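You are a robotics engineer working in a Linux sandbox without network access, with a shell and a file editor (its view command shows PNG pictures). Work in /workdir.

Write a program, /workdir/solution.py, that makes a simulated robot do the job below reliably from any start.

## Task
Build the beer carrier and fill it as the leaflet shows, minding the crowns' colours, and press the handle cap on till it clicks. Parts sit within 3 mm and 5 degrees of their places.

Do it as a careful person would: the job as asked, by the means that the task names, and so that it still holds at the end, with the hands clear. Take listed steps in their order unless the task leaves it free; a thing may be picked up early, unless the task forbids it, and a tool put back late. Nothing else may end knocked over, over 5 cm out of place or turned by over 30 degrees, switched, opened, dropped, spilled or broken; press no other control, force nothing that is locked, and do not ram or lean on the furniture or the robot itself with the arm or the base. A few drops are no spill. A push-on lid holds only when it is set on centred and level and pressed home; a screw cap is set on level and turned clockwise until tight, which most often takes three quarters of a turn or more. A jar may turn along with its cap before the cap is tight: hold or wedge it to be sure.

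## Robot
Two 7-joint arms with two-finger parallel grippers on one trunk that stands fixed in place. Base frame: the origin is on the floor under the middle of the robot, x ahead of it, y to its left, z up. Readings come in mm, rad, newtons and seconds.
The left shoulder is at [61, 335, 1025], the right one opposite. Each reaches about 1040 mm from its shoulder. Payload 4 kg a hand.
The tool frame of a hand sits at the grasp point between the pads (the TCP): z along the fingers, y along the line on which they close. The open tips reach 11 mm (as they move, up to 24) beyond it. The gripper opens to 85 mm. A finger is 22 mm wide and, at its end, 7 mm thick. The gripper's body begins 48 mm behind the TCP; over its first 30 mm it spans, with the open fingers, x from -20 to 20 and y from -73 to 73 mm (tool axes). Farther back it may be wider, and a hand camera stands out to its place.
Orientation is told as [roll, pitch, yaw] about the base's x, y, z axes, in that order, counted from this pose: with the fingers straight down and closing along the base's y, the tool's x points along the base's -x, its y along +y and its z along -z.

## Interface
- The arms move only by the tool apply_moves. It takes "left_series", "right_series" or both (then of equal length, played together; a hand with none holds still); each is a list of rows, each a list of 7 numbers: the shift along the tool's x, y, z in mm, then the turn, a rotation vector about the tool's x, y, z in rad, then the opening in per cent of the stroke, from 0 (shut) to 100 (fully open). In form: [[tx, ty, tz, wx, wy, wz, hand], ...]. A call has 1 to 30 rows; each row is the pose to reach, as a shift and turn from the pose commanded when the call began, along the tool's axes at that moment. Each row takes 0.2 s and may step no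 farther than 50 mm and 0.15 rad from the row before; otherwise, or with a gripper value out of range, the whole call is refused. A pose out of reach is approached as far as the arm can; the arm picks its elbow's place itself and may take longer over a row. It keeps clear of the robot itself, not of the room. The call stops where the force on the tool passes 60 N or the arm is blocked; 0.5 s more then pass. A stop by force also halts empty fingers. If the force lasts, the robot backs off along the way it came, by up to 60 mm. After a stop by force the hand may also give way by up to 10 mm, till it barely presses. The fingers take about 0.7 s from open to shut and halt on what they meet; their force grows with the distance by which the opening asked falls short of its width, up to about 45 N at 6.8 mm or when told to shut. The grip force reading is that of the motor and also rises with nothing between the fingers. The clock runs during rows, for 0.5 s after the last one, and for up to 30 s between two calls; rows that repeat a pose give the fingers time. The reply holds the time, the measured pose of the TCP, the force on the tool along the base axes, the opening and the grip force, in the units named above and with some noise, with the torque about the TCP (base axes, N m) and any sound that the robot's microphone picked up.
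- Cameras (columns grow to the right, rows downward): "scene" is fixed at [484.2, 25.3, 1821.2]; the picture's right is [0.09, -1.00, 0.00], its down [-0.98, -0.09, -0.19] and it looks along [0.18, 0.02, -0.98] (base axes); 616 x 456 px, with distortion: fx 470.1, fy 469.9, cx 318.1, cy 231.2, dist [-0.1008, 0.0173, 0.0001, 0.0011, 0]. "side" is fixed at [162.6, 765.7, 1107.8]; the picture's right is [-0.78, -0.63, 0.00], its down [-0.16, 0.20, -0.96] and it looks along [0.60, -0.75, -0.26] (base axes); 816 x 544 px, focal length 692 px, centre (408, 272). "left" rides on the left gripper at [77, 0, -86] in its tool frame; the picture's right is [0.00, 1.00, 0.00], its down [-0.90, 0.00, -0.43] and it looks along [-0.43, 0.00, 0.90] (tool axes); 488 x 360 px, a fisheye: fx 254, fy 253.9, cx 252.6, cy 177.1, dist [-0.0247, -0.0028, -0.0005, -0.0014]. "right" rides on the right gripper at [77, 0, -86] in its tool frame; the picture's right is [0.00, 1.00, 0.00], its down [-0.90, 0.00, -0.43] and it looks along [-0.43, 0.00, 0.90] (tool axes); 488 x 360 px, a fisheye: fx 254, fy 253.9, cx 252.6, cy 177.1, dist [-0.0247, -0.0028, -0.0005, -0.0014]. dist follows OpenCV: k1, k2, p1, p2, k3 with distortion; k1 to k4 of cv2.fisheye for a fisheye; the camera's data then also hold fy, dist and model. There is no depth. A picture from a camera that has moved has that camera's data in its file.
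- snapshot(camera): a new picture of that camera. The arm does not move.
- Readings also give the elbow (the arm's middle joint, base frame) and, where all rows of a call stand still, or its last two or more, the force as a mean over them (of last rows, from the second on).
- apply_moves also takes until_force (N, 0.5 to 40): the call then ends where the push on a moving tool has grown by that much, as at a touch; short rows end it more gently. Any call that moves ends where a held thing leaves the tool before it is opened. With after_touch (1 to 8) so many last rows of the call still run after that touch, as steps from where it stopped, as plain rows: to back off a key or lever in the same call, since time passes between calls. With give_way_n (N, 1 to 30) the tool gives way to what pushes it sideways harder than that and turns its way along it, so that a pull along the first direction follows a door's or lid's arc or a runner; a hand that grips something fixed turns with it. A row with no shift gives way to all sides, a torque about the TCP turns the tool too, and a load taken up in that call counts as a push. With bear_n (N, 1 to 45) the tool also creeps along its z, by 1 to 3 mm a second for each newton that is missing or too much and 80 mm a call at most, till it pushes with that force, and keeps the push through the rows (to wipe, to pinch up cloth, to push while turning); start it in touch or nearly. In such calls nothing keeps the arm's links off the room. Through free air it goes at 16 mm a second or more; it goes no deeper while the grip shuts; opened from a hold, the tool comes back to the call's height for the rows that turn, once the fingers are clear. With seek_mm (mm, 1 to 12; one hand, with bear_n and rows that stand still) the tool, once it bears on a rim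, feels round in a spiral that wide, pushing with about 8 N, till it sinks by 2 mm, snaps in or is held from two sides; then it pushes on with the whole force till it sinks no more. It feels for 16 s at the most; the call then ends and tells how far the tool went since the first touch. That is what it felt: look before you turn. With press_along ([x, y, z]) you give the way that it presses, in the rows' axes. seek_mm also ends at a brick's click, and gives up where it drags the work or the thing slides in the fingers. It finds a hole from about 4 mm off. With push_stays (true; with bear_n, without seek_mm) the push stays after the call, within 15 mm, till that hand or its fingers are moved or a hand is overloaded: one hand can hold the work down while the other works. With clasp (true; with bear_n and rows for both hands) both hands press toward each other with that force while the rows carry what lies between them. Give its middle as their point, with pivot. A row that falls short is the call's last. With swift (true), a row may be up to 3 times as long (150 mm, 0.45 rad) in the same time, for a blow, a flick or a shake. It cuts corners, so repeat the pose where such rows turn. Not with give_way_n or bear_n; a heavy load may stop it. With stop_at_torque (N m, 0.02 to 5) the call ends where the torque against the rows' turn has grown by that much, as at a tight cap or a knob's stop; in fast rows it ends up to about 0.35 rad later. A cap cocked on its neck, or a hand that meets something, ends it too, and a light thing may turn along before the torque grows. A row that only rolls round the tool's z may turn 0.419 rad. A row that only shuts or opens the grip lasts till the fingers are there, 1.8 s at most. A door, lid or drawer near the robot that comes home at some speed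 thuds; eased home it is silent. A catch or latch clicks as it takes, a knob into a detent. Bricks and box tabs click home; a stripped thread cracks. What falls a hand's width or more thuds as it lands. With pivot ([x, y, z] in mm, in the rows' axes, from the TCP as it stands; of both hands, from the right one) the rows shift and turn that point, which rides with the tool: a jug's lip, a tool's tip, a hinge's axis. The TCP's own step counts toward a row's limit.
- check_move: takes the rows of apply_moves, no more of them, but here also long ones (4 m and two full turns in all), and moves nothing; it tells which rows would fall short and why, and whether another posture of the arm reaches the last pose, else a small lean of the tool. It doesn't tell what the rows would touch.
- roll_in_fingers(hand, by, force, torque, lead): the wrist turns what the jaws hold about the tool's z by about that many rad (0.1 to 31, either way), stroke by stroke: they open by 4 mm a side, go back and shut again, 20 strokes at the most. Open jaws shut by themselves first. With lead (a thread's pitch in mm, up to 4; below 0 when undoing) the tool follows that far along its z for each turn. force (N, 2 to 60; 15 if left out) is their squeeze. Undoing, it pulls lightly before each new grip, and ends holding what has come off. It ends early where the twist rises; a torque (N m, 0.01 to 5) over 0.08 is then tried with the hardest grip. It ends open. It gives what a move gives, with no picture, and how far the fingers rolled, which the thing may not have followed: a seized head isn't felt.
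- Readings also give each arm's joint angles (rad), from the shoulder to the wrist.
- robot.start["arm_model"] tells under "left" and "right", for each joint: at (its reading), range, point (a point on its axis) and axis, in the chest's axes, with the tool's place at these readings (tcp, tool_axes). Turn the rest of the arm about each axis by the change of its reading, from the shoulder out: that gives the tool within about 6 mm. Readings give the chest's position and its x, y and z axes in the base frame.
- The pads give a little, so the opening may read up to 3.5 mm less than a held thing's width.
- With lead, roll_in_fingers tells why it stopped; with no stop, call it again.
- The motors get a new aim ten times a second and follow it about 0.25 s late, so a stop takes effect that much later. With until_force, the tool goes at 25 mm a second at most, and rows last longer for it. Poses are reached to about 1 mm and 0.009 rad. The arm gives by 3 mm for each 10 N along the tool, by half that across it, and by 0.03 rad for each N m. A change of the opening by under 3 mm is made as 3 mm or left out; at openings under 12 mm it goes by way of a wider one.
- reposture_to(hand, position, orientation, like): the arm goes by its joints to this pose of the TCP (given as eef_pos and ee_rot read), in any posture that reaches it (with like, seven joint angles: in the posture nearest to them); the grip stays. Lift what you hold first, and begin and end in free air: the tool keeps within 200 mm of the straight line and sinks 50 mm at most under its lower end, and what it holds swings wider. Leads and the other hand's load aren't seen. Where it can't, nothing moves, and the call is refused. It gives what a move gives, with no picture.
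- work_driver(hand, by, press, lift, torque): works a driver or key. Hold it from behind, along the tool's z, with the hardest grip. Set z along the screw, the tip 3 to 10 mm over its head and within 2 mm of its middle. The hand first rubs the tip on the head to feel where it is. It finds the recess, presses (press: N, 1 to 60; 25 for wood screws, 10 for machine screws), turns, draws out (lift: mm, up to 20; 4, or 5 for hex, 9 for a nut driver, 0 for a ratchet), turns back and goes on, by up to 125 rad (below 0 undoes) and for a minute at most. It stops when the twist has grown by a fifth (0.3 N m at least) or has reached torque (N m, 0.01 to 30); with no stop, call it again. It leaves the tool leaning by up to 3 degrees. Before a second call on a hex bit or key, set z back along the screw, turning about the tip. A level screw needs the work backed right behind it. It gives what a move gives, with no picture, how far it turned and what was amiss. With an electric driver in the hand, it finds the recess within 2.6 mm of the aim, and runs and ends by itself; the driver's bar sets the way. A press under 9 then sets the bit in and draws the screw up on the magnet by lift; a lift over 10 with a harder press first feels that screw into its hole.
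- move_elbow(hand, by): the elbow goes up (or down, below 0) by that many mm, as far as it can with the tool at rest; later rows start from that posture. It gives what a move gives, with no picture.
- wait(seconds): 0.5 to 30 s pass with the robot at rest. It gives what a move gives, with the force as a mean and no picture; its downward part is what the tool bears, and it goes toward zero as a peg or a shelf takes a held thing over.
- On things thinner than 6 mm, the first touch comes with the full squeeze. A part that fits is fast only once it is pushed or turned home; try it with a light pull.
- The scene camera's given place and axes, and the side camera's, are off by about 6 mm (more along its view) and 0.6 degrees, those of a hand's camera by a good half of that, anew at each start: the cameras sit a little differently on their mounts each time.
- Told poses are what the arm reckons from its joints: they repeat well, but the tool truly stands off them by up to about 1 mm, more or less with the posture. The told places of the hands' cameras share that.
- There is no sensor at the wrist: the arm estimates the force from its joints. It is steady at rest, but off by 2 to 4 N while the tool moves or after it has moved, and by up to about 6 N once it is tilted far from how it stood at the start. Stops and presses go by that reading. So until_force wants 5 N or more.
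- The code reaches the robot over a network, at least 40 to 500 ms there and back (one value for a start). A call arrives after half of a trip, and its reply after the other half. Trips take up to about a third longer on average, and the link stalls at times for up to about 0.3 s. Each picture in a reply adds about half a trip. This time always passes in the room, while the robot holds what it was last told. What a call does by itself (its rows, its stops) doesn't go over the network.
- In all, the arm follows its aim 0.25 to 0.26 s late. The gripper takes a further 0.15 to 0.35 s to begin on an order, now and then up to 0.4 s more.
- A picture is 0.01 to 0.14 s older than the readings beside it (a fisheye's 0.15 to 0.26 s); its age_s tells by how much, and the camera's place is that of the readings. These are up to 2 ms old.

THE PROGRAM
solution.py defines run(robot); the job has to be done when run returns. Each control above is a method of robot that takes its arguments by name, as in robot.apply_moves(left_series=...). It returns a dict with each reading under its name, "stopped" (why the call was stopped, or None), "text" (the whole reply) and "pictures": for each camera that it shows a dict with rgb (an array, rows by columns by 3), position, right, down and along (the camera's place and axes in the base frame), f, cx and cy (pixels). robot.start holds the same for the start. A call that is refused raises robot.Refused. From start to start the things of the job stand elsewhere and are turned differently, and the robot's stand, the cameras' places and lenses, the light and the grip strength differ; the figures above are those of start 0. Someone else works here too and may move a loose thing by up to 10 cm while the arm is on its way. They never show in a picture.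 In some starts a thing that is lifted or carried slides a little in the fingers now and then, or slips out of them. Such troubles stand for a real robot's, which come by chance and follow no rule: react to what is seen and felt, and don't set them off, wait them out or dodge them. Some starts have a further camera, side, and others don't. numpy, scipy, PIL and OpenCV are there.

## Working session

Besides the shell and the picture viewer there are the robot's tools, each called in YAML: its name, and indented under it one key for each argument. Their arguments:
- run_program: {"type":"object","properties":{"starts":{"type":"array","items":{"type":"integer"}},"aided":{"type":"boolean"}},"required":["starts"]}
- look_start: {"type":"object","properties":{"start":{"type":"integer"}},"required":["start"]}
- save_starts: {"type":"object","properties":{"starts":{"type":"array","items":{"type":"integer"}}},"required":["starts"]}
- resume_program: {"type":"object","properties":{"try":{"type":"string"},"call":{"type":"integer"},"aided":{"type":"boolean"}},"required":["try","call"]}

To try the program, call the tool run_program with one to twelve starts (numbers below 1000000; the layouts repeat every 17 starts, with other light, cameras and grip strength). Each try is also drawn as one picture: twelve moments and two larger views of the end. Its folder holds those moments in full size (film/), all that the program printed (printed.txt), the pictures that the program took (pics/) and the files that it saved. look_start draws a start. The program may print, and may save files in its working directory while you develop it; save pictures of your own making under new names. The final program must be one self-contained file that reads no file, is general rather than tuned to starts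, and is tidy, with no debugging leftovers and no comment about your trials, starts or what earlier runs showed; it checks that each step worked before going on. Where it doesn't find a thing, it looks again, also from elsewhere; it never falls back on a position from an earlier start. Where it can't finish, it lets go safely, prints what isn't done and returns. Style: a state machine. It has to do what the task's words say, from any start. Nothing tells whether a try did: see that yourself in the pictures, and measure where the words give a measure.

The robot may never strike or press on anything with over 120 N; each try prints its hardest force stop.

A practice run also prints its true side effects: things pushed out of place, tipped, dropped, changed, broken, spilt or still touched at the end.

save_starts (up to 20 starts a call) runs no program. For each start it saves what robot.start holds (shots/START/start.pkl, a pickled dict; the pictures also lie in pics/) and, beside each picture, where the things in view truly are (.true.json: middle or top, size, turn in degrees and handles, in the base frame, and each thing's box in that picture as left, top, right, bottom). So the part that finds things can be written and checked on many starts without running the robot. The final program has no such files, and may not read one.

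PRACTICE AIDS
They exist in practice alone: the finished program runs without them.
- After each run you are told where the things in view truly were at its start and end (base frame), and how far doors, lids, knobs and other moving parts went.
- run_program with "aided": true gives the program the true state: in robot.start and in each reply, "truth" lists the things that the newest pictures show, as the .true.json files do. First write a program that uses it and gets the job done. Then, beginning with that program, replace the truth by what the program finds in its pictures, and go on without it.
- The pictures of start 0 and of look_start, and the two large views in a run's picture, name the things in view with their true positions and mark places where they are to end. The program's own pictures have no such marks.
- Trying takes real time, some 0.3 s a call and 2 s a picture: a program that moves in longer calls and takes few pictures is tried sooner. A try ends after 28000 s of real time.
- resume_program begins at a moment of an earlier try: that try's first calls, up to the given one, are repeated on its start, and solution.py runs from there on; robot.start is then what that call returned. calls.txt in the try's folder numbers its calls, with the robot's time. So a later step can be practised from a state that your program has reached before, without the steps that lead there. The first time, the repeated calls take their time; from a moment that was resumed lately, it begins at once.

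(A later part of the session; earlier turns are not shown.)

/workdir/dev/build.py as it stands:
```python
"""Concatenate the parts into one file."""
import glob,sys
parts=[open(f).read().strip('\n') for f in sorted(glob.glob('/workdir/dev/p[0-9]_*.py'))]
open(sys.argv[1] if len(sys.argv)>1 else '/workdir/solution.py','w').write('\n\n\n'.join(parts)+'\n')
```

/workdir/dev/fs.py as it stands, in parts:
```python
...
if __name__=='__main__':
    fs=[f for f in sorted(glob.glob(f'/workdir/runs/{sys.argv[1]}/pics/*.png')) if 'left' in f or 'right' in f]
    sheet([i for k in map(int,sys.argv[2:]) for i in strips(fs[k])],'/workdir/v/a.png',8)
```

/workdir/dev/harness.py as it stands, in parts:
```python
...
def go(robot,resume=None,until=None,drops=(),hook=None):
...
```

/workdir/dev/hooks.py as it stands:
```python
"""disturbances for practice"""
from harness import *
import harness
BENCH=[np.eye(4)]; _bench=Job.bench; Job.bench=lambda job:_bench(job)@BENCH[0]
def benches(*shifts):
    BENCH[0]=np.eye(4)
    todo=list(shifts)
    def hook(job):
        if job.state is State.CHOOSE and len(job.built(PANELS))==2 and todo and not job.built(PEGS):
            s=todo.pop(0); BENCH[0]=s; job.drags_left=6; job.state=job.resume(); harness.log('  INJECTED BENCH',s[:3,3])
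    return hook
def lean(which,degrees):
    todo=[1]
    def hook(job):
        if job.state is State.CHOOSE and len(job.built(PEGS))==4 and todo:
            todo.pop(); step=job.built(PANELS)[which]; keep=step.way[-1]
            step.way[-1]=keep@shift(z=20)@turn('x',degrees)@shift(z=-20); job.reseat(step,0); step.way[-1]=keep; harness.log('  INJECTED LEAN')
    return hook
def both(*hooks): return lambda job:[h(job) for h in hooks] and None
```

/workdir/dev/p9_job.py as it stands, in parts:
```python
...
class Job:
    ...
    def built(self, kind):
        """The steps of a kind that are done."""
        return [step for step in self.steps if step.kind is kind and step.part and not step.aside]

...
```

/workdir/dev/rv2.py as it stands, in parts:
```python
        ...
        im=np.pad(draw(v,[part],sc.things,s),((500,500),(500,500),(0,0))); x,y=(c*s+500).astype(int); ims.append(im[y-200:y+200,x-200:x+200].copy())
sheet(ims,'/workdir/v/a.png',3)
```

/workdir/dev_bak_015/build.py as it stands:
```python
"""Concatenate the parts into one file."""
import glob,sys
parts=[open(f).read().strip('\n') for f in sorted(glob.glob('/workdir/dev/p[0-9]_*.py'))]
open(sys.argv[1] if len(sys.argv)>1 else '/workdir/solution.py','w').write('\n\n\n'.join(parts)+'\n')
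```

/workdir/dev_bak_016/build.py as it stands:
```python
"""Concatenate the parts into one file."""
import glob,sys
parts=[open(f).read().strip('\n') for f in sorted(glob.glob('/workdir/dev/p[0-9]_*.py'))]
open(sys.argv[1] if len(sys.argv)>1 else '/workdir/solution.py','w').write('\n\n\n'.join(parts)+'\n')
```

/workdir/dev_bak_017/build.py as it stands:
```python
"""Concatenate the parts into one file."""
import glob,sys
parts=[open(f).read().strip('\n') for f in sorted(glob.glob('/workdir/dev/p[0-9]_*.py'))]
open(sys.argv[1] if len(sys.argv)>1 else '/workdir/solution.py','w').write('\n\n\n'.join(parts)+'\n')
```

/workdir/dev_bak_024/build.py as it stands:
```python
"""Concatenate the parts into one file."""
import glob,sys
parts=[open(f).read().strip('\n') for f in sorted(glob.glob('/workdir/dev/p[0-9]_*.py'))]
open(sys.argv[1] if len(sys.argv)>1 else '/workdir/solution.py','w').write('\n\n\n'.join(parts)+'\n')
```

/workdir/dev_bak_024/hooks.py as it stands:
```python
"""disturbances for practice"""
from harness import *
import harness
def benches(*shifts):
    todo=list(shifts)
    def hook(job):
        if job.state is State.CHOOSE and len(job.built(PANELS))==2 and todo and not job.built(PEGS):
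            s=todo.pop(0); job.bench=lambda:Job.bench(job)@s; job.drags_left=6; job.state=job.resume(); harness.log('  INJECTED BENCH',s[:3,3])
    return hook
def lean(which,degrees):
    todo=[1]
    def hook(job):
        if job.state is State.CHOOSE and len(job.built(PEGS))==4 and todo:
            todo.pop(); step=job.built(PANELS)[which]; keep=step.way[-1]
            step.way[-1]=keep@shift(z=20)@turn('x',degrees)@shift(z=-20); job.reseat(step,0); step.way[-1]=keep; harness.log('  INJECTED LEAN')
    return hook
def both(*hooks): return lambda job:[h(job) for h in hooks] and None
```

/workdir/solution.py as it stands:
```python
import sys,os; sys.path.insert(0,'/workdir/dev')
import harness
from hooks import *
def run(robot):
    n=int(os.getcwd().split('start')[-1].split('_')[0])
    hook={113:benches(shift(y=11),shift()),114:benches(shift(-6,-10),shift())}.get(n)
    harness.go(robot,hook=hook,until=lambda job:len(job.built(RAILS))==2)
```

```bash
cd /workdir; cp -r dev dev_bak_026; python dev/build.py; wc solution.py; python -m pyflakes solution.py 2>&1 | head; python -c "import ast;ast.parse(open('solution.py').read())"; grep -n -E "open\(|pickle|truth|import" solution.py | head -20; cp solution.py dev/solution_027.py.txt
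```

```text
  2573  15780 131176 solution.py
python3.13: No module named pyflakes
3:import collections
4:import contextlib
5:import copy
6:import enum
7:import functools
8:import itertools
9:import math
11:import cv2
12:import numpy as np
13:from scipy.sparse.csgraph import dijkstra
14:from scipy.spatial.distance import cdist
15:from scipy.spatial.transform import Rotation
```

run_program:
  starts: [120,121,122,123,124,125,126,127,128,129,130,131]

```text
start 120: the program ran to its end; ended at 1676 s after 766 calls; force stops 0; side effects: none; picture: runs/027_start120/film.png
truly, at the start (base frame, mm): carrier floor middle [710.0, 34.0, 752.0], turned -85.0 degrees; end panel middle [696.0, 465.0, 872.0], turned -1.0 degrees; end panel middle [696.0, 423.0, 872.0], turned -1.0 degrees; side rail middle [696.0, 381.0, 779.0], turned -1.0 degrees; side rail middle [695.0, 342.0, 779.0], turned -1.0 degrees; long divider middle [695.0, 303.0, 779.0], turned -1.0 degrees; cross divider middle [694.0, 264.0, 779.0], turned -1.0 degrees; cross divider middle [694.0, 225.0, 779.0], turned -1.0 degrees; locking peg middle [628.0, -175.0, 772.0], turned -93.0 degrees; locking peg middle [626.0, -227.0, 772.0], turned -93.0 degrees; locking peg middle [624.0, -279.0, 772.0], turned -93.0 degrees; locking peg middle [621.0, -331.0, 772.0], turned -93.0 degrees; stout beer bottle middle [715.0, -194.0, 834.0], turned -143.0 degrees; pale beer bottle middle [712.0, -284.0, 834.0], turned -118.0 degrees; amber beer bottle middle [708.0, -374.0, 834.0], turned -93.0 degrees; pale beer bottle middle [803.0, -198.0, 834.0], turned -68.0 degrees
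truly, at the end (base frame, mm): carrier floor middle [599.0, 26.0, 752.0], turned -90.0 degrees; end panel middle [600.0, 128.0, 864.0], turned 0.0 degrees; end panel middle [599.0, -75.0, 863.0], turned 0.0 degrees; side rail middle [533.0, 27.0, 810.0], turned -90.0 degrees; side rail middle [667.0, 26.0, 810.0], turned -90.0 degrees; long divider middle [600.0, 27.0, 810.0], turned -90.0 degrees; cross divider middle [600.0, 60.0, 810.0], turned 0.0 degrees; cross divider middle [600.0, -6.0, 810.0], turned 0.0 degrees; locking peg middle [563.0, -87.0, 768.0], turned -91.0 degrees; locking peg middle [636.0, 139.0, 768.0], turned -90.0 degrees; locking peg middle [635.0, -87.0, 768.0], turned -91.0 degrees; locking peg middle [564.0, 139.0, 768.0], turned -90.0 degrees; stout beer bottle middle [634.0, 26.0, 849.0], turned -98.0 degrees; pale beer bottle middle [633.0, 91.0, 849.0], turned -57.0 degrees; amber beer bottle middle [633.0, -39.0, 849.0], turned -48.0 degrees; pale beer bottle middle [565.0, -40.0, 849.0], turned -105.0 degrees
carry: the side rail slipped out of the left hand

start 121: the program ran to its end; ended at 1552 s after 711 calls; force stops 0; side effects: none; picture: runs/027_start121/film.png
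truly, at the start (base frame, mm): carrier floor middle [687.0, 32.0, 752.0], turned -81.0 degrees; end panel middle [699.0, 462.0, 872.0], turned -1.0 degrees; end panel middle [698.0, 420.0, 872.0], turned -1.0 degrees; side rail middle [697.0, 378.0, 779.0], turned -1.0 degrees; side rail middle [696.0, 339.0, 779.0], turned -1.0 degrees; long divider middle [695.0, 300.0, 779.0], turned -1.0 degrees; cross divider middle [694.0, 261.0, 779.0], turned -1.0 degrees; cross divider middle [693.0, 222.0, 779.0], turned -1.0 degrees; locking peg middle [631.0, -168.0, 772.0], turned -93.0 degrees; locking peg middle [628.0, -220.0, 772.0], turned -93.0 degrees; locking peg middle [625.0, -272.0, 772.0], turned -93.0 degrees; locking peg middle [622.0, -324.0, 772.0], turned -93.0 degrees; stout beer bottle middle [718.0, -188.0, 834.0], turned -143.0 degrees; pale beer bottle middle [713.0, -278.0, 834.0], turned -118.0 degrees; amber beer bottle middle [707.0, -368.0, 834.0], turned -93.0 degrees; pale beer bottle middle [806.0, -193.0, 834.0], turned -68.0 degrees
truly, at the end (base frame, mm): carrier floor middle [600.0, 34.0, 752.0], turned -90.0 degrees; end panel middle [601.0, 136.0, 863.0], turned 0.0 degrees; end panel middle [600.0, -68.0, 864.0], turned 0.0 degrees; side rail middle [667.0, 34.0, 810.0], turned -90.0 degrees; side rail middle [533.0, 35.0, 810.0], turned -90.0 degrees; long divider middle [601.0, 35.0, 810.0], turned -90.0 degrees; cross divider middle [600.0, 67.0, 810.0], turned 0.0 degrees; cross divider middle [600.0, 1.0, 810.0], turned 0.0 degrees; locking peg middle [564.0, -79.0, 768.0], turned -89.0 degrees; locking peg middle [637.0, 147.0, 768.0], turned -90.0 degrees; locking peg middle [636.0, -80.0, 768.0], turned -91.0 degrees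; locking peg middle [565.0, 147.0, 768.0], turned -89.0 degrees; stout beer bottle middle [635.0, 34.0, 849.0], turned -100.0 degrees; pale beer bottle middle [634.0, 100.0, 849.0], turned -52.0 degrees; amber beer bottle middle [633.0, -32.0, 849.0], turned -51.0 degrees; pale beer bottle middle [568.0, -34.0, 849.0], turned -107.0 degrees

start 122: the program ran to its end; ended at 1532 s after 708 calls; force stops 0; side effects: none; picture: runs/027_start122/film.png
truly, at the start (base frame, mm): carrier floor middle [676.0, 22.0, 752.0], turned -92.0 degrees; end panel middle [725.0, 440.0, 872.0], turned 3.0 degrees; end panel middle [727.0, 398.0, 872.0], turned 3.0 degrees; side rail middle [729.0, 356.0, 779.0], turned 3.0 degrees; side rail middle [730.0, 317.0, 779.0], turned 3.0 degrees; long divider middle [732.0, 278.0, 779.0], turned 3.0 degrees; cross divider middle [734.0, 239.0, 779.0], turned 3.0 degrees; cross divider middle [736.0, 200.0, 779.0], turned 3.0 degrees; locking peg middle [636.0, -167.0, 772.0], turned -93.0 degrees; locking peg middle [633.0, -219.0, 772.0], turned -93.0 degrees; locking peg middle [630.0, -271.0, 772.0], turned -93.0 degrees; locking peg middle [628.0, -323.0, 772.0], turned -93.0 degrees; stout beer bottle middle [723.0, -187.0, 834.0], turned -143.0 degrees; pale beer bottle middle [718.0, -277.0, 834.0], turned -118.0 degrees; amber beer bottle middle [714.0, -366.0, 834.0], turned -93.0 degrees; pale beer bottle middle [811.0, -191.0, 834.0], turned -68.0 degrees
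truly, at the end (base frame, mm): carrier floor middle [601.0, 19.0, 752.0], turned -90.0 degrees; end panel middle [601.0, -83.0, 863.0], turned 0.0 degrees; end panel middle [600.0, 120.0, 864.0], turned 0.0 degrees; side rail middle [667.0, 19.0, 810.0], turned -90.0 degrees; side rail middle [533.0, 19.0, 810.0], turned -90.0 degrees; long divider middle [600.0, 19.0, 810.0], turned -90.0 degrees; cross divider middle [600.0, -14.0, 810.0], turned 0.0 degrees; cross divider middle [600.0, 52.0, 810.0], turned 0.0 degrees; locking peg middle [564.0, -94.0, 768.0], turned -90.0 degrees; locking peg middle [637.0, 132.0, 768.0], turned -90.0 degrees; locking peg middle [636.0, -94.0, 768.0], turned -90.0 degrees; locking peg middle [565.0, 132.0, 768.0], turned -89.0 degrees; stout beer bottle middle [635.0, 19.0, 849.0], turned -99.0 degrees; pale beer bottle middle [634.0, 86.0, 849.0], turned -56.0 degrees; amber beer bottle middle [635.0, -47.0, 849.0], turned -51.0 degrees; pale beer bottle middle [568.0, -47.0, 849.0], turned -127.0 degrees
check: the long divider is 12.2 mm short of its seat

start 123: the program ran to its end; ended at 1511 s after 713 calls; force stops 0; side effects: none; picture: runs/027_start123/film.png
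truly, at the start (base frame, mm): carrier floor middle [660.0, 44.0, 752.0], turned -81.0 degrees; end panel middle [709.0, 464.0, 872.0], turned 2.0 degrees; end panel middle [711.0, 422.0, 872.0], turned 2.0 degrees; side rail middle [713.0, 380.0, 779.0], turned 2.0 degrees; side rail middle [714.0, 341.0, 779.0], turned 2.0 degrees; long divider middle [716.0, 302.0, 779.0], turned 2.0 degrees; cross divider middle [718.0, 263.0, 779.0], turned 2.0 degrees; cross divider middle [719.0, 224.0, 779.0], turned 2.0 degrees; locking peg middle [617.0, -174.0, 772.0], turned -89.0 degrees; locking peg middle [618.0, -226.0, 772.0], turned -89.0 degrees; locking peg middle [619.0, -278.0, 772.0], turned -89.0 degrees; locking peg middle [620.0, -330.0, 772.0], turned -89.0 degrees; stout beer bottle middle [706.0, -188.0, 834.0], turned -139.0 degrees; pale beer bottle middle [707.0, -278.0, 834.0], turned -114.0 degrees; amber beer bottle middle [708.0, -368.0, 834.0], turned -89.0 degrees; pale beer bottle middle [794.0, -187.0, 834.0], turned -64.0 degrees
truly, at the end (base frame, mm): carrier floor middle [583.0, 24.0, 752.0], turned -90.0 degrees; end panel middle [584.0, 125.0, 863.0], turned 0.0 degrees; end panel middle [583.0, -78.0, 863.0], turned 0.0 degrees; side rail middle [651.0, 24.0, 810.0], turned -90.0 degrees; side rail middle [517.0, 24.0, 810.0], turned -90.0 degrees; long divider middle [584.0, 24.0, 810.0], turned -90.0 degrees; cross divider middle [584.0, 57.0, 810.0], turned 0.0 degrees; cross divider middle [584.0, -9.0, 810.0], turned 0.0 degrees; locking peg middle [547.0, -90.0, 768.0], turned -90.0 degrees; locking peg middle [620.0, 137.0, 768.0], turned -90.0 degrees; locking peg middle [619.0, -90.0, 768.0], turned -90.0 degrees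; locking peg middle [548.0, 137.0, 768.0], turned -90.0 degrees; stout beer bottle middle [617.0, 23.0, 849.0], turned -95.0 degrees; pale beer bottle middle [618.0, 89.0, 849.0], turned -34.0 degrees; amber beer bottle middle [616.0, -42.0, 849.0], turned -50.0 degrees; pale beer bottle middle [549.0, -42.0, 849.0], turned -106.0 degrees

start 124: the program ran to its end; ended at 1733 s after 803 calls; force stops 0; side effects: none; picture: runs/027_start124/film.png
truly, at the start (base frame, mm): carrier floor middle [654.0, 27.0, 752.0], turned -88.0 degrees; end panel middle [676.0, 455.0, 872.0], turned 8.0 degrees; end panel middle [682.0, 414.0, 872.0], turned 8.0 degrees; side rail middle [689.0, 372.0, 779.0], turned 8.0 degrees; side rail middle [694.0, 334.0, 779.0], turned 8.0 degrees; long divider middle [700.0, 295.0, 779.0], turned 8.0 degrees; cross divider middle [706.0, 256.0, 779.0], turned 8.0 degrees; cross divider middle [712.0, 218.0, 779.0], turned 8.0 degrees; locking peg middle [632.0, -170.0, 772.0], turned -90.0 degrees; locking peg middle [632.0, -222.0, 772.0], turned -90.0 degrees; locking peg middle [632.0, -274.0, 772.0], turned -90.0 degrees; locking peg middle [632.0, -326.0, 772.0], turned -90.0 degrees; stout beer bottle middle [720.0, -185.0, 834.0], turned -140.0 degrees; pale beer bottle middle [720.0, -275.0, 834.0], turned -115.0 degrees; amber beer bottle middle [720.0, -365.0, 834.0], turned -90.0 degrees; pale beer bottle middle [808.0, -185.0, 834.0], turned -65.0 degrees
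truly, at the end (base frame, mm): carrier floor middle [598.0, 24.0, 752.0], turned -90.0 degrees; end panel middle [599.0, -77.0, 863.0], turned 0.0 degrees; end panel middle [598.0, 126.0, 864.0], turned 0.0 degrees; side rail middle [531.0, 24.0, 810.0], turned -90.0 degrees; side rail middle [665.0, 25.0, 810.0], turned -90.0 degrees; long divider middle [598.0, 25.0, 810.0], turned -90.0 degrees; cross divider middle [598.0, -8.0, 810.0], turned 0.0 degrees; cross divider middle [598.0, 58.0, 810.0], turned 0.0 degrees; locking peg middle [635.0, -89.0, 768.0], turned -90.0 degrees; locking peg middle [634.0, 138.0, 768.0], turned -89.0 degrees; locking peg middle [563.0, -89.0, 768.0], turned -90.0 degrees; locking peg middle [562.0, 137.0, 768.0], turned -90.0 degrees; stout beer bottle middle [632.0, 25.0, 849.0], turned -95.0 degrees; pale beer bottle middle [631.0, 91.0, 849.0], turned -53.0 degrees; amber beer bottle middle [633.0, -41.0, 849.0], turned -51.0 degrees; pale beer bottle middle [566.0, -42.0, 849.0], turned -104.0 degrees
fetch: the cross divider slipped out of the left hand
fetch: the cross divider is not where it was
fetch: the fingers met something on their way in
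choose: the cross divider seems out of reach
fetch: the mat is not where it was
fetch: the cap is not where it was

start 125: the program ran to its end; ended at 1438 s after 718 calls; force stops 0; side effects: none; picture: runs/027_start125/film.png
truly, at the start (base frame, mm): carrier floor middle [656.0, 40.0, 752.0], turned -92.0 degrees; end panel middle [684.0, 454.0, 872.0], turned -1.0 degrees; end panel middle [683.0, 412.0, 872.0], turned -1.0 degrees; side rail middle [683.0, 370.0, 779.0], turned -1.0 degrees; side rail middle [683.0, 331.0, 779.0], turned -1.0 degrees; long divider middle [682.0, 292.0, 779.0], turned -1.0 degrees; cross divider middle [682.0, 253.0, 779.0], turned -1.0 degrees; cross divider middle [681.0, 214.0, 779.0], turned -1.0 degrees; locking peg middle [632.0, -170.0, 772.0], turned -90.0 degrees; locking peg middle [632.0, -222.0, 772.0], turned -90.0 degrees; locking peg middle [632.0, -274.0, 772.0], turned -90.0 degrees; locking peg middle [632.0, -326.0, 772.0], turned -90.0 degrees; stout beer bottle middle [720.0, -185.0, 834.0], turned -140.0 degrees; pale beer bottle middle [720.0, -275.0, 834.0], turned -115.0 degrees; amber beer bottle middle [720.0, -365.0, 834.0], turned -90.0 degrees; pale beer bottle middle [808.0, -185.0, 834.0], turned -65.0 degrees
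truly, at the end (base frame, mm): carrier floor middle [595.0, 28.0, 752.0], turned -90.0 degrees; end panel middle [595.0, 129.0, 864.0], turned 0.0 degrees; end panel middle [595.0, -74.0, 863.0], turned 0.0 degrees; side rail middle [528.0, 28.0, 810.0], turned -90.0 degrees; side rail middle [662.0, 28.0, 810.0], turned -90.0 degrees; long divider middle [596.0, 28.0, 810.0], turned -90.0 degrees; cross divider middle [595.0, 61.0, 810.0], turned 0.0 degrees; cross divider middle [595.0, -5.0, 810.0], turned 0.0 degrees; locking peg middle [559.0, -85.0, 768.0], turned -91.0 degrees; locking peg middle [631.0, 141.0, 768.0], turned -91.0 degrees; locking peg middle [631.0, -86.0, 768.0], turned -90.0 degrees; locking peg middle [559.0, 141.0, 768.0], turned -91.0 degrees; stout beer bottle middle [629.0, 29.0, 849.0], turned -98.0 degrees; pale beer bottle middle [630.0, 94.0, 849.0], turned -49.0 degrees; amber beer bottle middle [629.0, -38.0, 849.0], turned -47.0 degrees; pale beer bottle middle [562.0, -38.0, 849.0], turned -102.0 degrees

start 126: the program ran to its end; ended at 1533 s after 713 calls; force stops 0; side effects: none; picture: runs/027_start126/film.png
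truly, at the start (base frame, mm): carrier floor middle [672.0, 23.0, 752.0], turned -92.0 degrees; end panel middle [692.0, 450.0, 872.0], turned 7.0 degrees; end panel middle [698.0, 409.0, 872.0], turned 7.0 degrees; side rail middle [703.0, 367.0, 779.0], turned 7.0 degrees; side rail middle [708.0, 328.0, 779.0], turned 7.0 degrees; long divider middle [713.0, 290.0, 779.0], turned 7.0 degrees; cross divider middle [718.0, 251.0, 779.0], turned 7.0 degrees; cross divider middle [724.0, 212.0, 779.0], turned 7.0 degrees; locking peg middle [629.0, -174.0, 772.0], turned -95.0 degrees; locking peg middle [625.0, -225.0, 772.0], turned -95.0 degrees; locking peg middle [620.0, -277.0, 772.0], turned -95.0 degrees; locking peg middle [616.0, -329.0, 772.0], turned -95.0 degrees; stout beer bottle middle [716.0, -196.0, 834.0], turned -145.0 degrees; pale beer bottle middle [708.0, -286.0, 834.0], turned -120.0 degrees; amber beer bottle middle [700.0, -375.0, 834.0], turned -95.0 degrees; pale beer bottle middle [803.0, -204.0, 834.0], turned -70.0 degrees
truly, at the end (base frame, mm): carrier floor middle [597.0, 21.0, 752.0], turned -90.0 degrees; end panel middle [599.0, 123.0, 863.0], turned 0.0 degrees; end panel middle [597.0, -80.0, 864.0], turned 0.0 degrees; side rail middle [665.0, 21.0, 810.0], turned -91.0 degrees; side rail middle [531.0, 22.0, 810.0], turned -91.0 degrees; long divider middle [598.0, 22.0, 810.0], turned -90.0 degrees; cross divider middle [598.0, -11.0, 810.0], turned 0.0 degrees; cross divider middle [598.0, 55.0, 810.0], turned -1.0 degrees; locking peg middle [561.0, -91.0, 768.0], turned -89.0 degrees; locking peg middle [634.0, 134.0, 768.0], turned -90.0 degrees; locking peg middle [633.0, -92.0, 768.0], turned -90.0 degrees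; locking peg middle [563.0, 135.0, 768.0], turned -90.0 degrees; stout beer bottle middle [632.0, 22.0, 849.0], turned -99.0 degrees; pale beer bottle middle [564.0, -45.0, 849.0], turned -15.0 degrees; amber beer bottle middle [631.0, -44.0, 849.0], turned -68.0 degrees; pale beer bottle middle [632.0, 87.0, 849.0], turned -4.0 degrees

start 127: the program ran to its end; ended at 1439 s after 704 calls; force stops 0; side effects: none; picture: runs/027_start127/film.png
truly, at the start (base frame, mm): carrier floor middle [713.0, 23.0, 752.0], turned -87.0 degrees; end panel middle [670.0, 452.0, 872.0], turned 6.0 degrees; end panel middle [674.0, 410.0, 872.0], turned 6.0 degrees; side rail middle [679.0, 369.0, 779.0], turned 6.0 degrees; side rail middle [682.0, 330.0, 779.0], turned 6.0 degrees; long divider middle [686.0, 291.0, 779.0], turned 6.0 degrees; cross divider middle [690.0, 252.0, 779.0], turned 6.0 degrees; cross divider middle [694.0, 213.0, 779.0], turned 6.0 degrees; locking peg middle [633.0, -173.0, 772.0], turned -90.0 degrees; locking peg middle [633.0, -225.0, 772.0], turned -90.0 degrees; locking peg middle [632.0, -277.0, 772.0], turned -90.0 degrees; locking peg middle [632.0, -329.0, 772.0], turned -90.0 degrees; stout beer bottle middle [721.0, -188.0, 834.0], turned -140.0 degrees; pale beer bottle middle [720.0, -278.0, 834.0], turned -115.0 degrees; amber beer bottle middle [720.0, -368.0, 834.0], turned -90.0 degrees; pale beer bottle middle [809.0, -189.0, 834.0], turned -65.0 degrees
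truly, at the end (base frame, mm): carrier floor middle [601.0, 16.0, 752.0], turned -90.0 degrees; end panel middle [601.0, 118.0, 864.0], turned 0.0 degrees; end panel middle [601.0, -85.0, 863.0], turned 0.0 degrees; side rail middle [669.0, 17.0, 810.0], turned -90.0 degrees; side rail middle [535.0, 17.0, 810.0], turned -90.0 degrees; long divider middle [602.0, 17.0, 810.0], turned -90.0 degrees; cross divider middle [602.0, 50.0, 810.0], turned 0.0 degrees; cross divider middle [602.0, -16.0, 810.0], turned 0.0 degrees; locking peg middle [637.0, -97.0, 768.0], turned -90.0 degrees; locking peg middle [638.0, 129.0, 768.0], turned -90.0 degrees; locking peg middle [565.0, -97.0, 768.0], turned -90.0 degrees; locking peg middle [566.0, 129.0, 768.0], turned -90.0 degrees; stout beer bottle middle [635.0, 16.0, 849.0], turned -104.0 degrees; pale beer bottle middle [637.0, 84.0, 849.0], turned -54.0 degrees; amber beer bottle middle [636.0, -48.0, 849.0], turned -45.0 degrees; pale beer bottle middle [568.0, -50.0, 849.0], turned -102.0 degrees

start 128: the program ran to its end; ended at 1659 s after 699 calls; force stops 0; side effects: none; picture: runs/027_start128/film.png
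truly, at the start (base frame, mm): carrier floor middle [640.0, 16.0, 752.0], turned -95.0 degrees; end panel middle [713.0, 440.0, 872.0], turned 2.0 degrees; end panel middle [715.0, 398.0, 872.0], turned 2.0 degrees; side rail middle [716.0, 356.0, 779.0], turned 2.0 degrees; side rail middle [717.0, 317.0, 779.0], turned 2.0 degrees; long divider middle [718.0, 278.0, 779.0], turned 2.0 degrees; cross divider middle [719.0, 239.0, 779.0], turned 2.0 degrees; cross divider middle [720.0, 200.0, 779.0], turned 2.0 degrees; locking peg middle [638.0, -175.0, 772.0], turned -89.0 degrees; locking peg middle [639.0, -227.0, 772.0], turned -89.0 degrees; locking peg middle [640.0, -279.0, 772.0], turned -89.0 degrees; locking peg middle [640.0, -331.0, 772.0], turned -89.0 degrees; stout beer bottle middle [726.0, -189.0, 834.0], turned -139.0 degrees; pale beer bottle middle [728.0, -279.0, 834.0], turned -114.0 degrees; amber beer bottle middle [729.0, -369.0, 834.0], turned -89.0 degrees; pale beer bottle middle [814.0, -187.0, 834.0], turned -64.0 degrees
truly, at the end (base frame, mm): carrier floor middle [604.0, 16.0, 752.0], turned -90.0 degrees; end panel middle [603.0, 118.0, 864.0], turned 1.0 degrees; end panel middle [605.0, -86.0, 863.0], turned 0.0 degrees; side rail middle [670.0, 17.0, 810.0], turned -89.0 degrees; side rail middle [536.0, 16.0, 810.0], turned -89.0 degrees; long divider middle [603.0, 16.0, 810.0], turned -89.0 degrees; cross divider middle [603.0, -17.0, 810.0], turned 1.0 degrees; cross divider middle [603.0, 50.0, 810.0], turned 0.0 degrees; locking peg middle [640.0, -97.0, 768.0], turned -90.0 degrees; locking peg middle [639.0, 129.0, 768.0], turned -89.0 degrees; locking peg middle [568.0, -98.0, 768.0], turned -90.0 degrees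; locking peg middle [567.0, 129.0, 768.0], turned -89.0 degrees; stout beer bottle middle [637.0, 17.0, 849.0], turned -98.0 degrees; pale beer bottle middle [636.0, 82.0, 849.0], turned -32.0 degrees; amber beer bottle middle [638.0, -48.0, 849.0], turned -70.0 degrees; pale beer bottle middle [571.0, -52.0, 849.0], turned -102.0 degrees

start 129: the program ran to its end; ended at 1780 s after 777 calls; force stops 0; side effects: none; picture: runs/027_start129/film.png
truly, at the start (base frame, mm): carrier floor middle [660.0, 24.0, 752.0], turned -107.0 degrees; end panel middle [693.0, 451.0, 872.0], turned 1.0 degrees; end panel middle [694.0, 409.0, 872.0], turned 1.0 degrees; side rail middle [694.0, 367.0, 779.0], turned 1.0 degrees; side rail middle [695.0, 328.0, 779.0], turned 1.0 degrees; long divider middle [695.0, 289.0, 779.0], turned 1.0 degrees; cross divider middle [696.0, 250.0, 779.0], turned 1.0 degrees; cross divider middle [696.0, 211.0, 779.0], turned 1.0 degrees; locking peg middle [616.0, -174.0, 772.0], turned -90.0 degrees; locking peg middle [617.0, -226.0, 772.0], turned -90.0 degrees; locking peg middle [617.0, -278.0, 772.0], turned -90.0 degrees; locking peg middle [617.0, -330.0, 772.0], turned -90.0 degrees; stout beer bottle middle [705.0, -188.0, 834.0], turned -140.0 degrees; pale beer bottle middle [705.0, -278.0, 834.0], turned -115.0 degrees; amber beer bottle middle [706.0, -368.0, 834.0], turned -90.0 degrees; pale beer bottle middle [793.0, -188.0, 834.0], turned -65.0 degrees
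truly, at the end (base frame, mm): carrier floor middle [583.0, 18.0, 752.0], turned -89.0 degrees; end panel middle [582.0, 120.0, 864.0], turned 1.0 degrees; end panel middle [584.0, -83.0, 863.0], turned 1.0 degrees; side rail middle [650.0, 20.0, 810.0], turned -89.0 degrees; side rail middle [516.0, 18.0, 810.0], turned -89.0 degrees; long divider middle [583.0, 18.0, 810.0], turned -89.0 degrees; cross divider middle [583.0, 51.0, 810.0], turned 1.0 degrees; cross divider middle [584.0, -15.0, 810.0], turned 1.0 degrees; locking peg middle [549.0, -95.0, 768.0], turned -89.0 degrees; locking peg middle [617.0, 132.0, 768.0], turned -89.0 degrees; locking peg middle [620.0, -94.0, 768.0], turned -89.0 degrees; locking peg middle [545.0, 131.0, 768.0], turned -90.0 degrees; stout beer bottle middle [617.0, 20.0, 849.0], turned -101.0 degrees; pale beer bottle middle [615.0, 84.0, 849.0], turned -34.0 degrees; amber beer bottle middle [618.0, -47.0, 849.0], turned -50.0 degrees; pale beer bottle middle [550.0, -48.0, 849.0], turned -102.0 degrees
carry: the left arm can't get there
carry: the left arm can't get there

start 130: the program ran to its end; ended at 889 s after 413 calls; force stops 0; side effects: none; picture: runs/027_start130/film.png
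truly, at the start (base frame, mm): carrier floor middle [677.0, 29.0, 752.0], turned -80.0 degrees; end panel middle [725.0, 445.0, 872.0], turned -2.0 degrees; end panel middle [723.0, 403.0, 872.0], turned -2.0 degrees; side rail middle [722.0, 361.0, 779.0], turned -2.0 degrees; side rail middle [721.0, 322.0, 779.0], turned -2.0 degrees; long divider middle [719.0, 283.0, 779.0], turned -2.0 degrees; cross divider middle [718.0, 244.0, 779.0], turned -2.0 degrees; cross divider middle [717.0, 205.0, 779.0], turned -2.0 degrees; locking peg middle [632.0, -170.0, 772.0], turned -90.0 degrees; locking peg middle [632.0, -222.0, 772.0], turned -90.0 degrees; locking peg middle [632.0, -274.0, 772.0], turned -90.0 degrees; locking peg middle [632.0, -326.0, 772.0], turned -90.0 degrees; stout beer bottle middle [720.0, -185.0, 834.0], turned -140.0 degrees; pale beer bottle middle [720.0, -275.0, 834.0], turned -115.0 degrees; amber beer bottle middle [720.0, -365.0, 834.0], turned -90.0 degrees; pale beer bottle middle [808.0, -185.0, 834.0], turned -65.0 degrees
truly, at the end (base frame, mm): carrier floor middle [598.0, 24.0, 752.0], turned -90.0 degrees; end panel middle [598.0, 126.0, 863.0], turned 0.0 degrees; end panel middle [598.0, -78.0, 863.0], turned 0.0 degrees; side rail middle [722.0, 361.0, 779.0], turned -2.0 degrees; side rail middle [721.0, 322.0, 779.0], turned -2.0 degrees; long divider middle [719.0, 283.0, 779.0], turned -2.0 degrees; cross divider middle [718.0, 244.0, 779.0], turned -2.0 degrees; cross divider middle [717.0, 205.0, 779.0], turned -2.0 degrees; locking peg middle [634.0, -89.0, 768.0], turned -90.0 degrees; locking peg middle [736.0, -10.0, 764.0], turned -25.0 degrees; locking peg middle [562.0, -90.0, 768.0], turned -89.0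 degrees; locking peg middle [762.0, 37.0, 764.0], turned -75.0 degrees; stout beer bottle middle [720.0, -185.0, 834.0], turned -140.0 degrees; pale beer bottle middle [720.0, -275.0, 834.0], turned -115.0 degrees; amber beer bottle middle [720.0, -365.0, 834.0], turned -90.0 degrees; pale beer bottle middle [808.0, -185.0, 834.0], turned -65.0 degrees
lower: the peg does not go down into its seat
check: the far left peg, set on the table is 4.0 mm short of its seat
check: the far left peg, set on the table is 4.1 mm short of its seat
check: the far left peg, set on the table is 4.5 mm short of its seat
check: the far left peg, set on the table is 4.5 mm short of its seat
check: the far left peg, set on the table is 4.7 mm short of its seat
check: the far left peg, set on the table is 4.7 mm short of its seat
check: the far left peg, set on the table is 4.0 mm short of its seat
Not done: far left peg, near left peg, far side rail, near side rail, right cross divider, left cross divider, long divider, yellow bottle of the far row, black bottle of the far row, red bottle of the far row, red bottle of the near row, black bottle of the near row, yellow bottle of the near row, handle, handle cap

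start 131: the program ran to its end; ended at 1689 s after 779 calls; force stops 0; side effects: none; picture: runs/027_start131/film.png
truly, at the start (base frame, mm): carrier floor middle [710.0, 26.0, 752.0], turned -92.0 degrees; end panel middle [697.0, 458.0, 872.0], turned 6.0 degrees; end panel middle [701.0, 416.0, 872.0], turned 6.0 degrees; side rail middle [705.0, 374.0, 779.0], turned 6.0 degrees; side rail middle [709.0, 335.0, 779.0], turned 6.0 degrees; long divider middle [713.0, 296.0, 779.0], turned 6.0 degrees; cross divider middle [716.0, 258.0, 779.0], turned 6.0 degrees; cross divider middle [720.0, 219.0, 779.0], turned 6.0 degrees; locking peg middle [616.0, -166.0, 772.0], turned -93.0 degrees; locking peg middle [613.0, -218.0, 772.0], turned -93.0 degrees; locking peg middle [611.0, -270.0, 772.0], turned -93.0 degrees; locking peg middle [608.0, -321.0, 772.0], turned -93.0 degrees; stout beer bottle middle [703.0, -186.0, 834.0], turned -143.0 degrees; pale beer bottle middle [698.0, -275.0, 834.0], turned -118.0 degrees; amber beer bottle middle [693.0, -365.0, 834.0], turned -93.0 degrees; pale beer bottle middle [791.0, -190.0, 834.0], turned -68.0 degrees
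truly, at the end (base frame, mm): carrier floor middle [586.0, 24.0, 752.0], turned -90.0 degrees; end panel middle [586.0, 126.0, 864.0], turned 0.0 degrees; end panel middle [586.0, -77.0, 864.0], turned 0.0 degrees; side rail middle [653.0, 25.0, 810.0], turned -90.0 degrees; side rail middle [519.0, 25.0, 810.0], turned -90.0 degrees; long divider middle [587.0, 24.0, 810.0], turned -90.0 degrees; cross divider middle [586.0, 58.0, 810.0], turned 0.0 degrees; cross divider middle [587.0, -8.0, 810.0], turned 0.0 degrees; locking peg middle [622.0, -89.0, 768.0], turned -89.0 degrees; locking peg middle [622.0, 138.0, 768.0], turned -91.0 degrees; locking peg middle [550.0, -89.0, 768.0], turned -89.0 degrees; locking peg middle [550.0, 138.0, 768.0], turned -90.0 degrees; stout beer bottle middle [620.0, 25.0, 849.0], turned -101.0 degrees; pale beer bottle middle [620.0, 91.0, 849.0], turned -34.0 degrees; amber beer bottle middle [620.0, -41.0, 849.0], turned -47.0 degrees; pale beer bottle middle [552.0, -41.0, 849.0], turned -105.0 degrees
carry: the right arm can't get there
align: the peg is not where it was
```

```bash
cd /workdir; ls runs/027_start120 runs/027_start120/film; ls runs/027_start120/pics | tail -6; cat dev/mont.py; cat runs/027_start130/printed.txt | head -5; grep -c . runs/027_start130/calls.txt; ls runs/027_start130/pics | grep png | tail -40 | tr '\n' ' '
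```

```text
runs/027_start120:
calls.txt
film
film.png
pics
printed.txt
solution.py

runs/027_start120/film:
00_0s.png
01_69s.png
02_109s.png
03_178s.png
04_280s.png
05_392s.png
06_605s.png
07_789s.png
08_972s.png
09_1199s.png
10_1403s.png
11_1676s.png
809_left.json
809_left.png
819_left.json
819_left.png
825_right.json
825_right.png
import cv2,sys,numpy as np,os
def mont(files,out,cols=3,scale=1.3,rot=True):
    ims=[]
    for f in files:
        im=cv2.imread(f)
        if rot and ('left' in f or 'right' in f): im=im[::-1,::-1]
        im=cv2.resize(im,(int(488*scale),int(360*scale)),interpolation=cv2.INTER_CUBIC)
        cv2.putText(im,os.path.basename(f),(5,18),0,.6,(0,255,255),2); ims.append(im)
    while len(ims)%cols: ims.append(np.zeros_like(ims[0]))
    cv2.imwrite(out,np.vstack([np.hstack(ims[i:i+cols]) for i in range(0,len(ims),cols)]))
if __name__=='__main__':
    mont(sys.argv[4:],sys.argv[1],int(sys.argv[2]),float(sys.argv[3]))
lower: the peg does not go down into its seat
check: the far left peg, set on the table is 4.0 mm short of its seat
check: the far left peg, set on the table is 4.1 mm short of its seat
check: the far left peg, set on the table is 4.5 mm short of its seat
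check: the far left peg, set on the table is 4.5 mm short of its seat
409
262_left.png 269_right.png 270_left.png 275_right.png 290_right.png 291_left.png 298_right.png 299_left.png 307_left.png 319_left.png 320_right.png 325_left.png 339_left.png 340_right.png 357_right.png 360_right.png 365_right.png 368_right.png 376_left.png 377_right.png 384_left.png 385_right.png 389_left.png 390_right.png 399_left.png 400_right.png 407_left.png 408_right.png 412_left.png 413_right.png 424_left.png 425_right.png 432_left.png 433_right.png 436_left.png 437_right.png 448_left.png 449_right.png 456_left.png 457_right.png 
```

View /workdir/runs/027_start130/film.png

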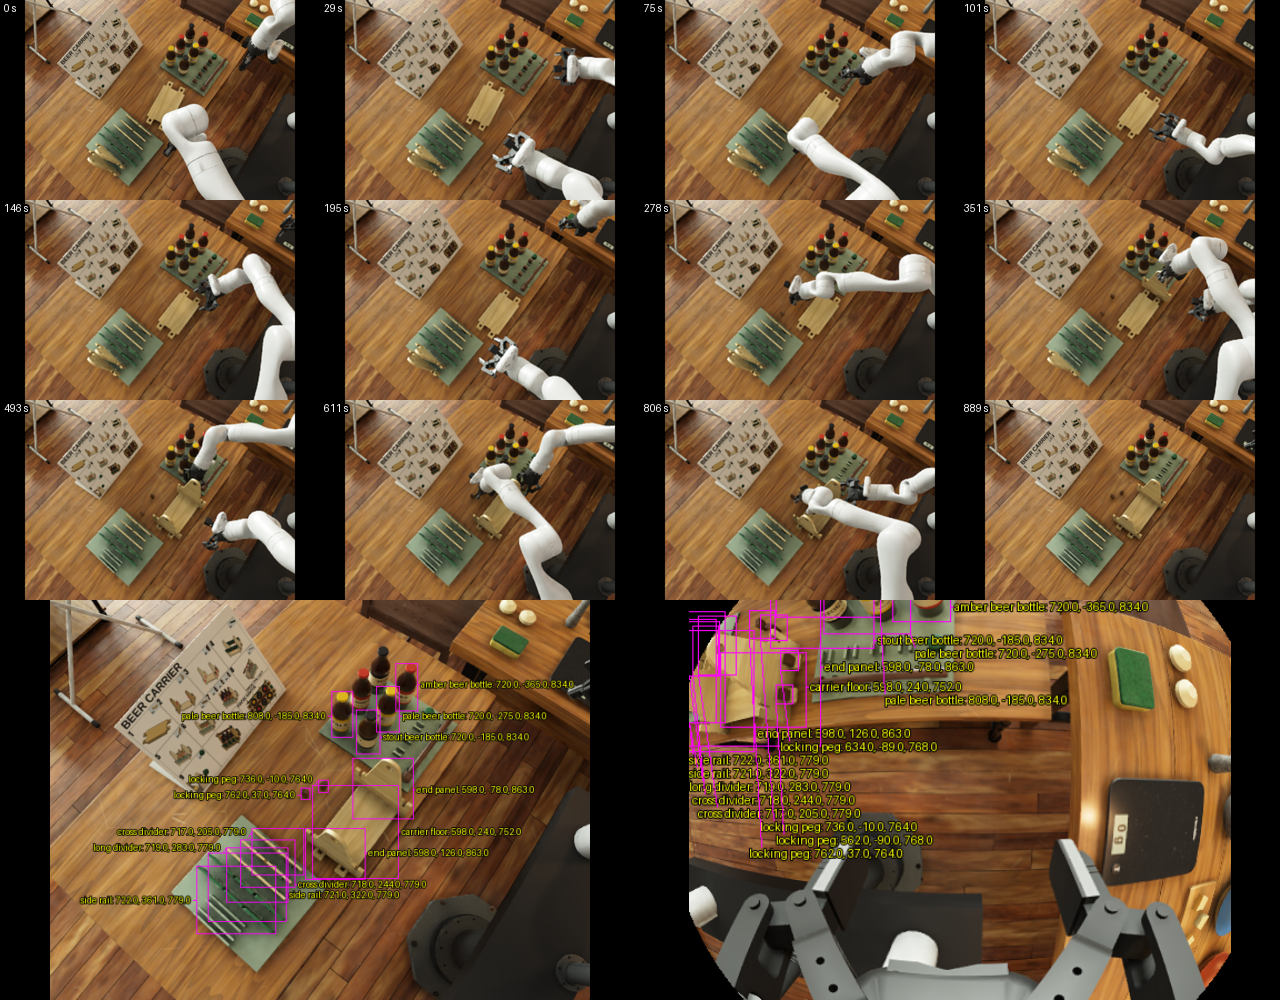

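```bash
cd /workdir; cat > dev/ends.py <<'E'
"""python ends.py run: the two last hand pictures of each start, cropped, to v/a.png"""
import cv2,glob,sys,numpy as np,os
ims=[]
for d in sorted(glob.glob(f'/workdir/runs/{sys.argv[1]}_start*')):
    fs=sorted(glob.glob(d+'/pics/*.png'),key=lambda f:int(os.path.basename(f).split('_')[0]))[-2:]
    for f in fs:
        im=cv2.imread(f)[::-1,::-1][70:310,114:374]; im=cv2.resize(im,(325,300),interpolation=cv2.INTER_CUBIC)
        cv2.putText(im,d.split('start')[-1]+f[-9:-4],(5,18),0,.6,(0,255,255),2); ims.append(im)
while len(ims)%6: ims.append(np.zeros_like(ims[0]))
cv2.imwrite('/workdir/v/a.png',np.vstack([np.hstack(ims[i:i+6]) for i in range(0,len(ims),6)]))
E
python dev/ends.py 027; for d in runs/027_start*; do echo -n "$d "; grep -c -i snap $d/calls.txt; done | tr '\n' ' '; sed -n 1,3p runs/027_start120/calls.txt
```

```text
runs/027_start120 144 runs/027_start121 137 runs/027_start122 139 runs/027_start123 137 runs/027_start124 157 runs/027_start125 137 runs/027_start126 137 runs/027_start127 137 runs/027_start128 137 runs/027_start129 147 runs/027_start130 77 runs/027_start131 150 1 1.5 s reposture_to
2 4.9 s reposture_to
3 8.3 s reposture_to
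```

View /workdir/v/a.png

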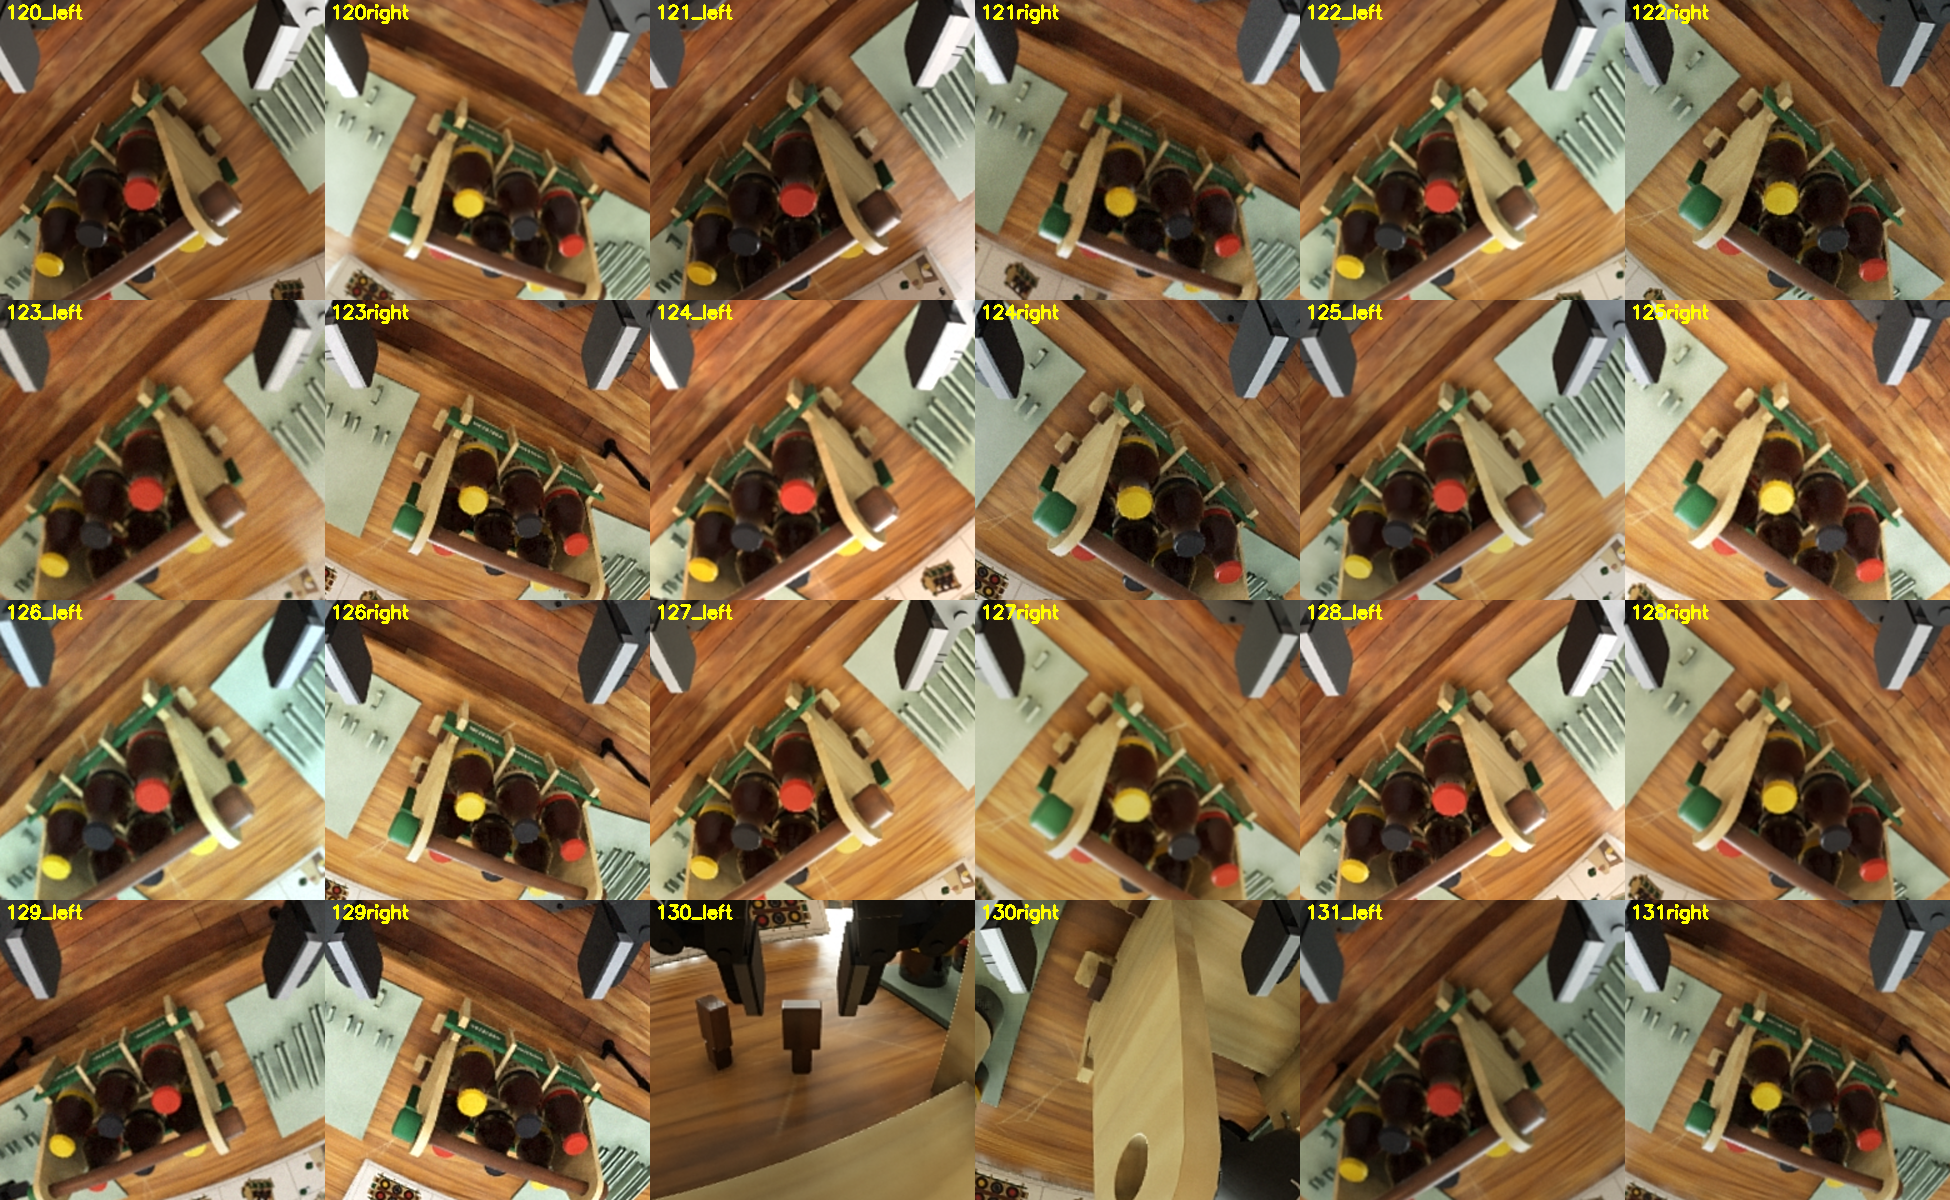

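```bash
cd /workdir; cat > solution.py <<'E'
import sys,os; sys.path.insert(0,'/workdir/dev')
import harness
from hooks import *
def run(robot):
    harness.go(robot,until=lambda job:len(job.built(PEGS))==4)
E
python dev/mont.py v/a.png 4 1.0 $(for n in 307_left 319_left 320_right 325_left 339_left 340_right 376_left 377_right 384_left 385_right 389_left 390_right; do echo runs/027_start130/pics/$n.png; done); sed -n 262,345p runs/027_start130/calls.txt | awk '{printf "%s:%s:%s ", $1,$2,substr($4,1,5)}'
```

```text
262:588.1:repos 263:589.6:wait 264:590.0:snaps 265:593.0:apply 266:594.8:apply 267:598.0:apply 268:600.9:repos 269:603.0:repos 270:607.1:apply 271:608.1:apply 272:610.5:apply 273:612.6:apply 274:614.0:wait 275:614.4:snaps 276:614.9:snaps 277:617.3:apply 278:620.2:repos 279:622.9:repos 280:624.3:wait 281:624.7:snaps 282:628.1:apply 283:630.0:apply 284:633.2:apply 285:636.2:repos 286:638.6:repos 287:640.6:apply 288:642.7:apply 289:647.0:repos 290:651.0:repos 291:653.9:repos 292:656.6:repos 293:658.0:wait 294:658.4:snaps 295:658.9:snaps 296:661.9:apply 297:663.1:apply 298:665.2:apply 299:667.8:apply 300:672.0:repos 301:674.3:repos 302:679.3:repos 303:683.3:repos 304:686.6:repos 305:690.5:repos 306:691.9:wait 307:692.3:snaps 308:695.3:repos 309:696.7:wait 310:697.1:snaps 311:701.2:repos 312:703.4:repos 313:706.0:repos 314:707.4:wait 315:707.8:snaps 316:709.6:repos 317:711.0:wait 318:711.4:snaps 319:725.1:repos 320:728.9:repos 321:730.7:repos 322:733.9:repos 323:737.0:repos 324:738.3:wait 325:738.6:snaps 326:739.2:snaps 327:741.1:apply 328:745.3:apply 329:746.4:apply 330:748.0:apply 331:750.1:apply 332:751.5:wait 333:751.9:snaps 334:752.5:snaps 335:757.2:repos 336:759.4:repos 337:760.8:wait 338:761.1:snaps 339:761.8:snaps 340:764.8:repos 341:767.4:apply 342:769.1:apply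 343:771.4:apply 344:773.4:repos 345:775.1:repos 
```

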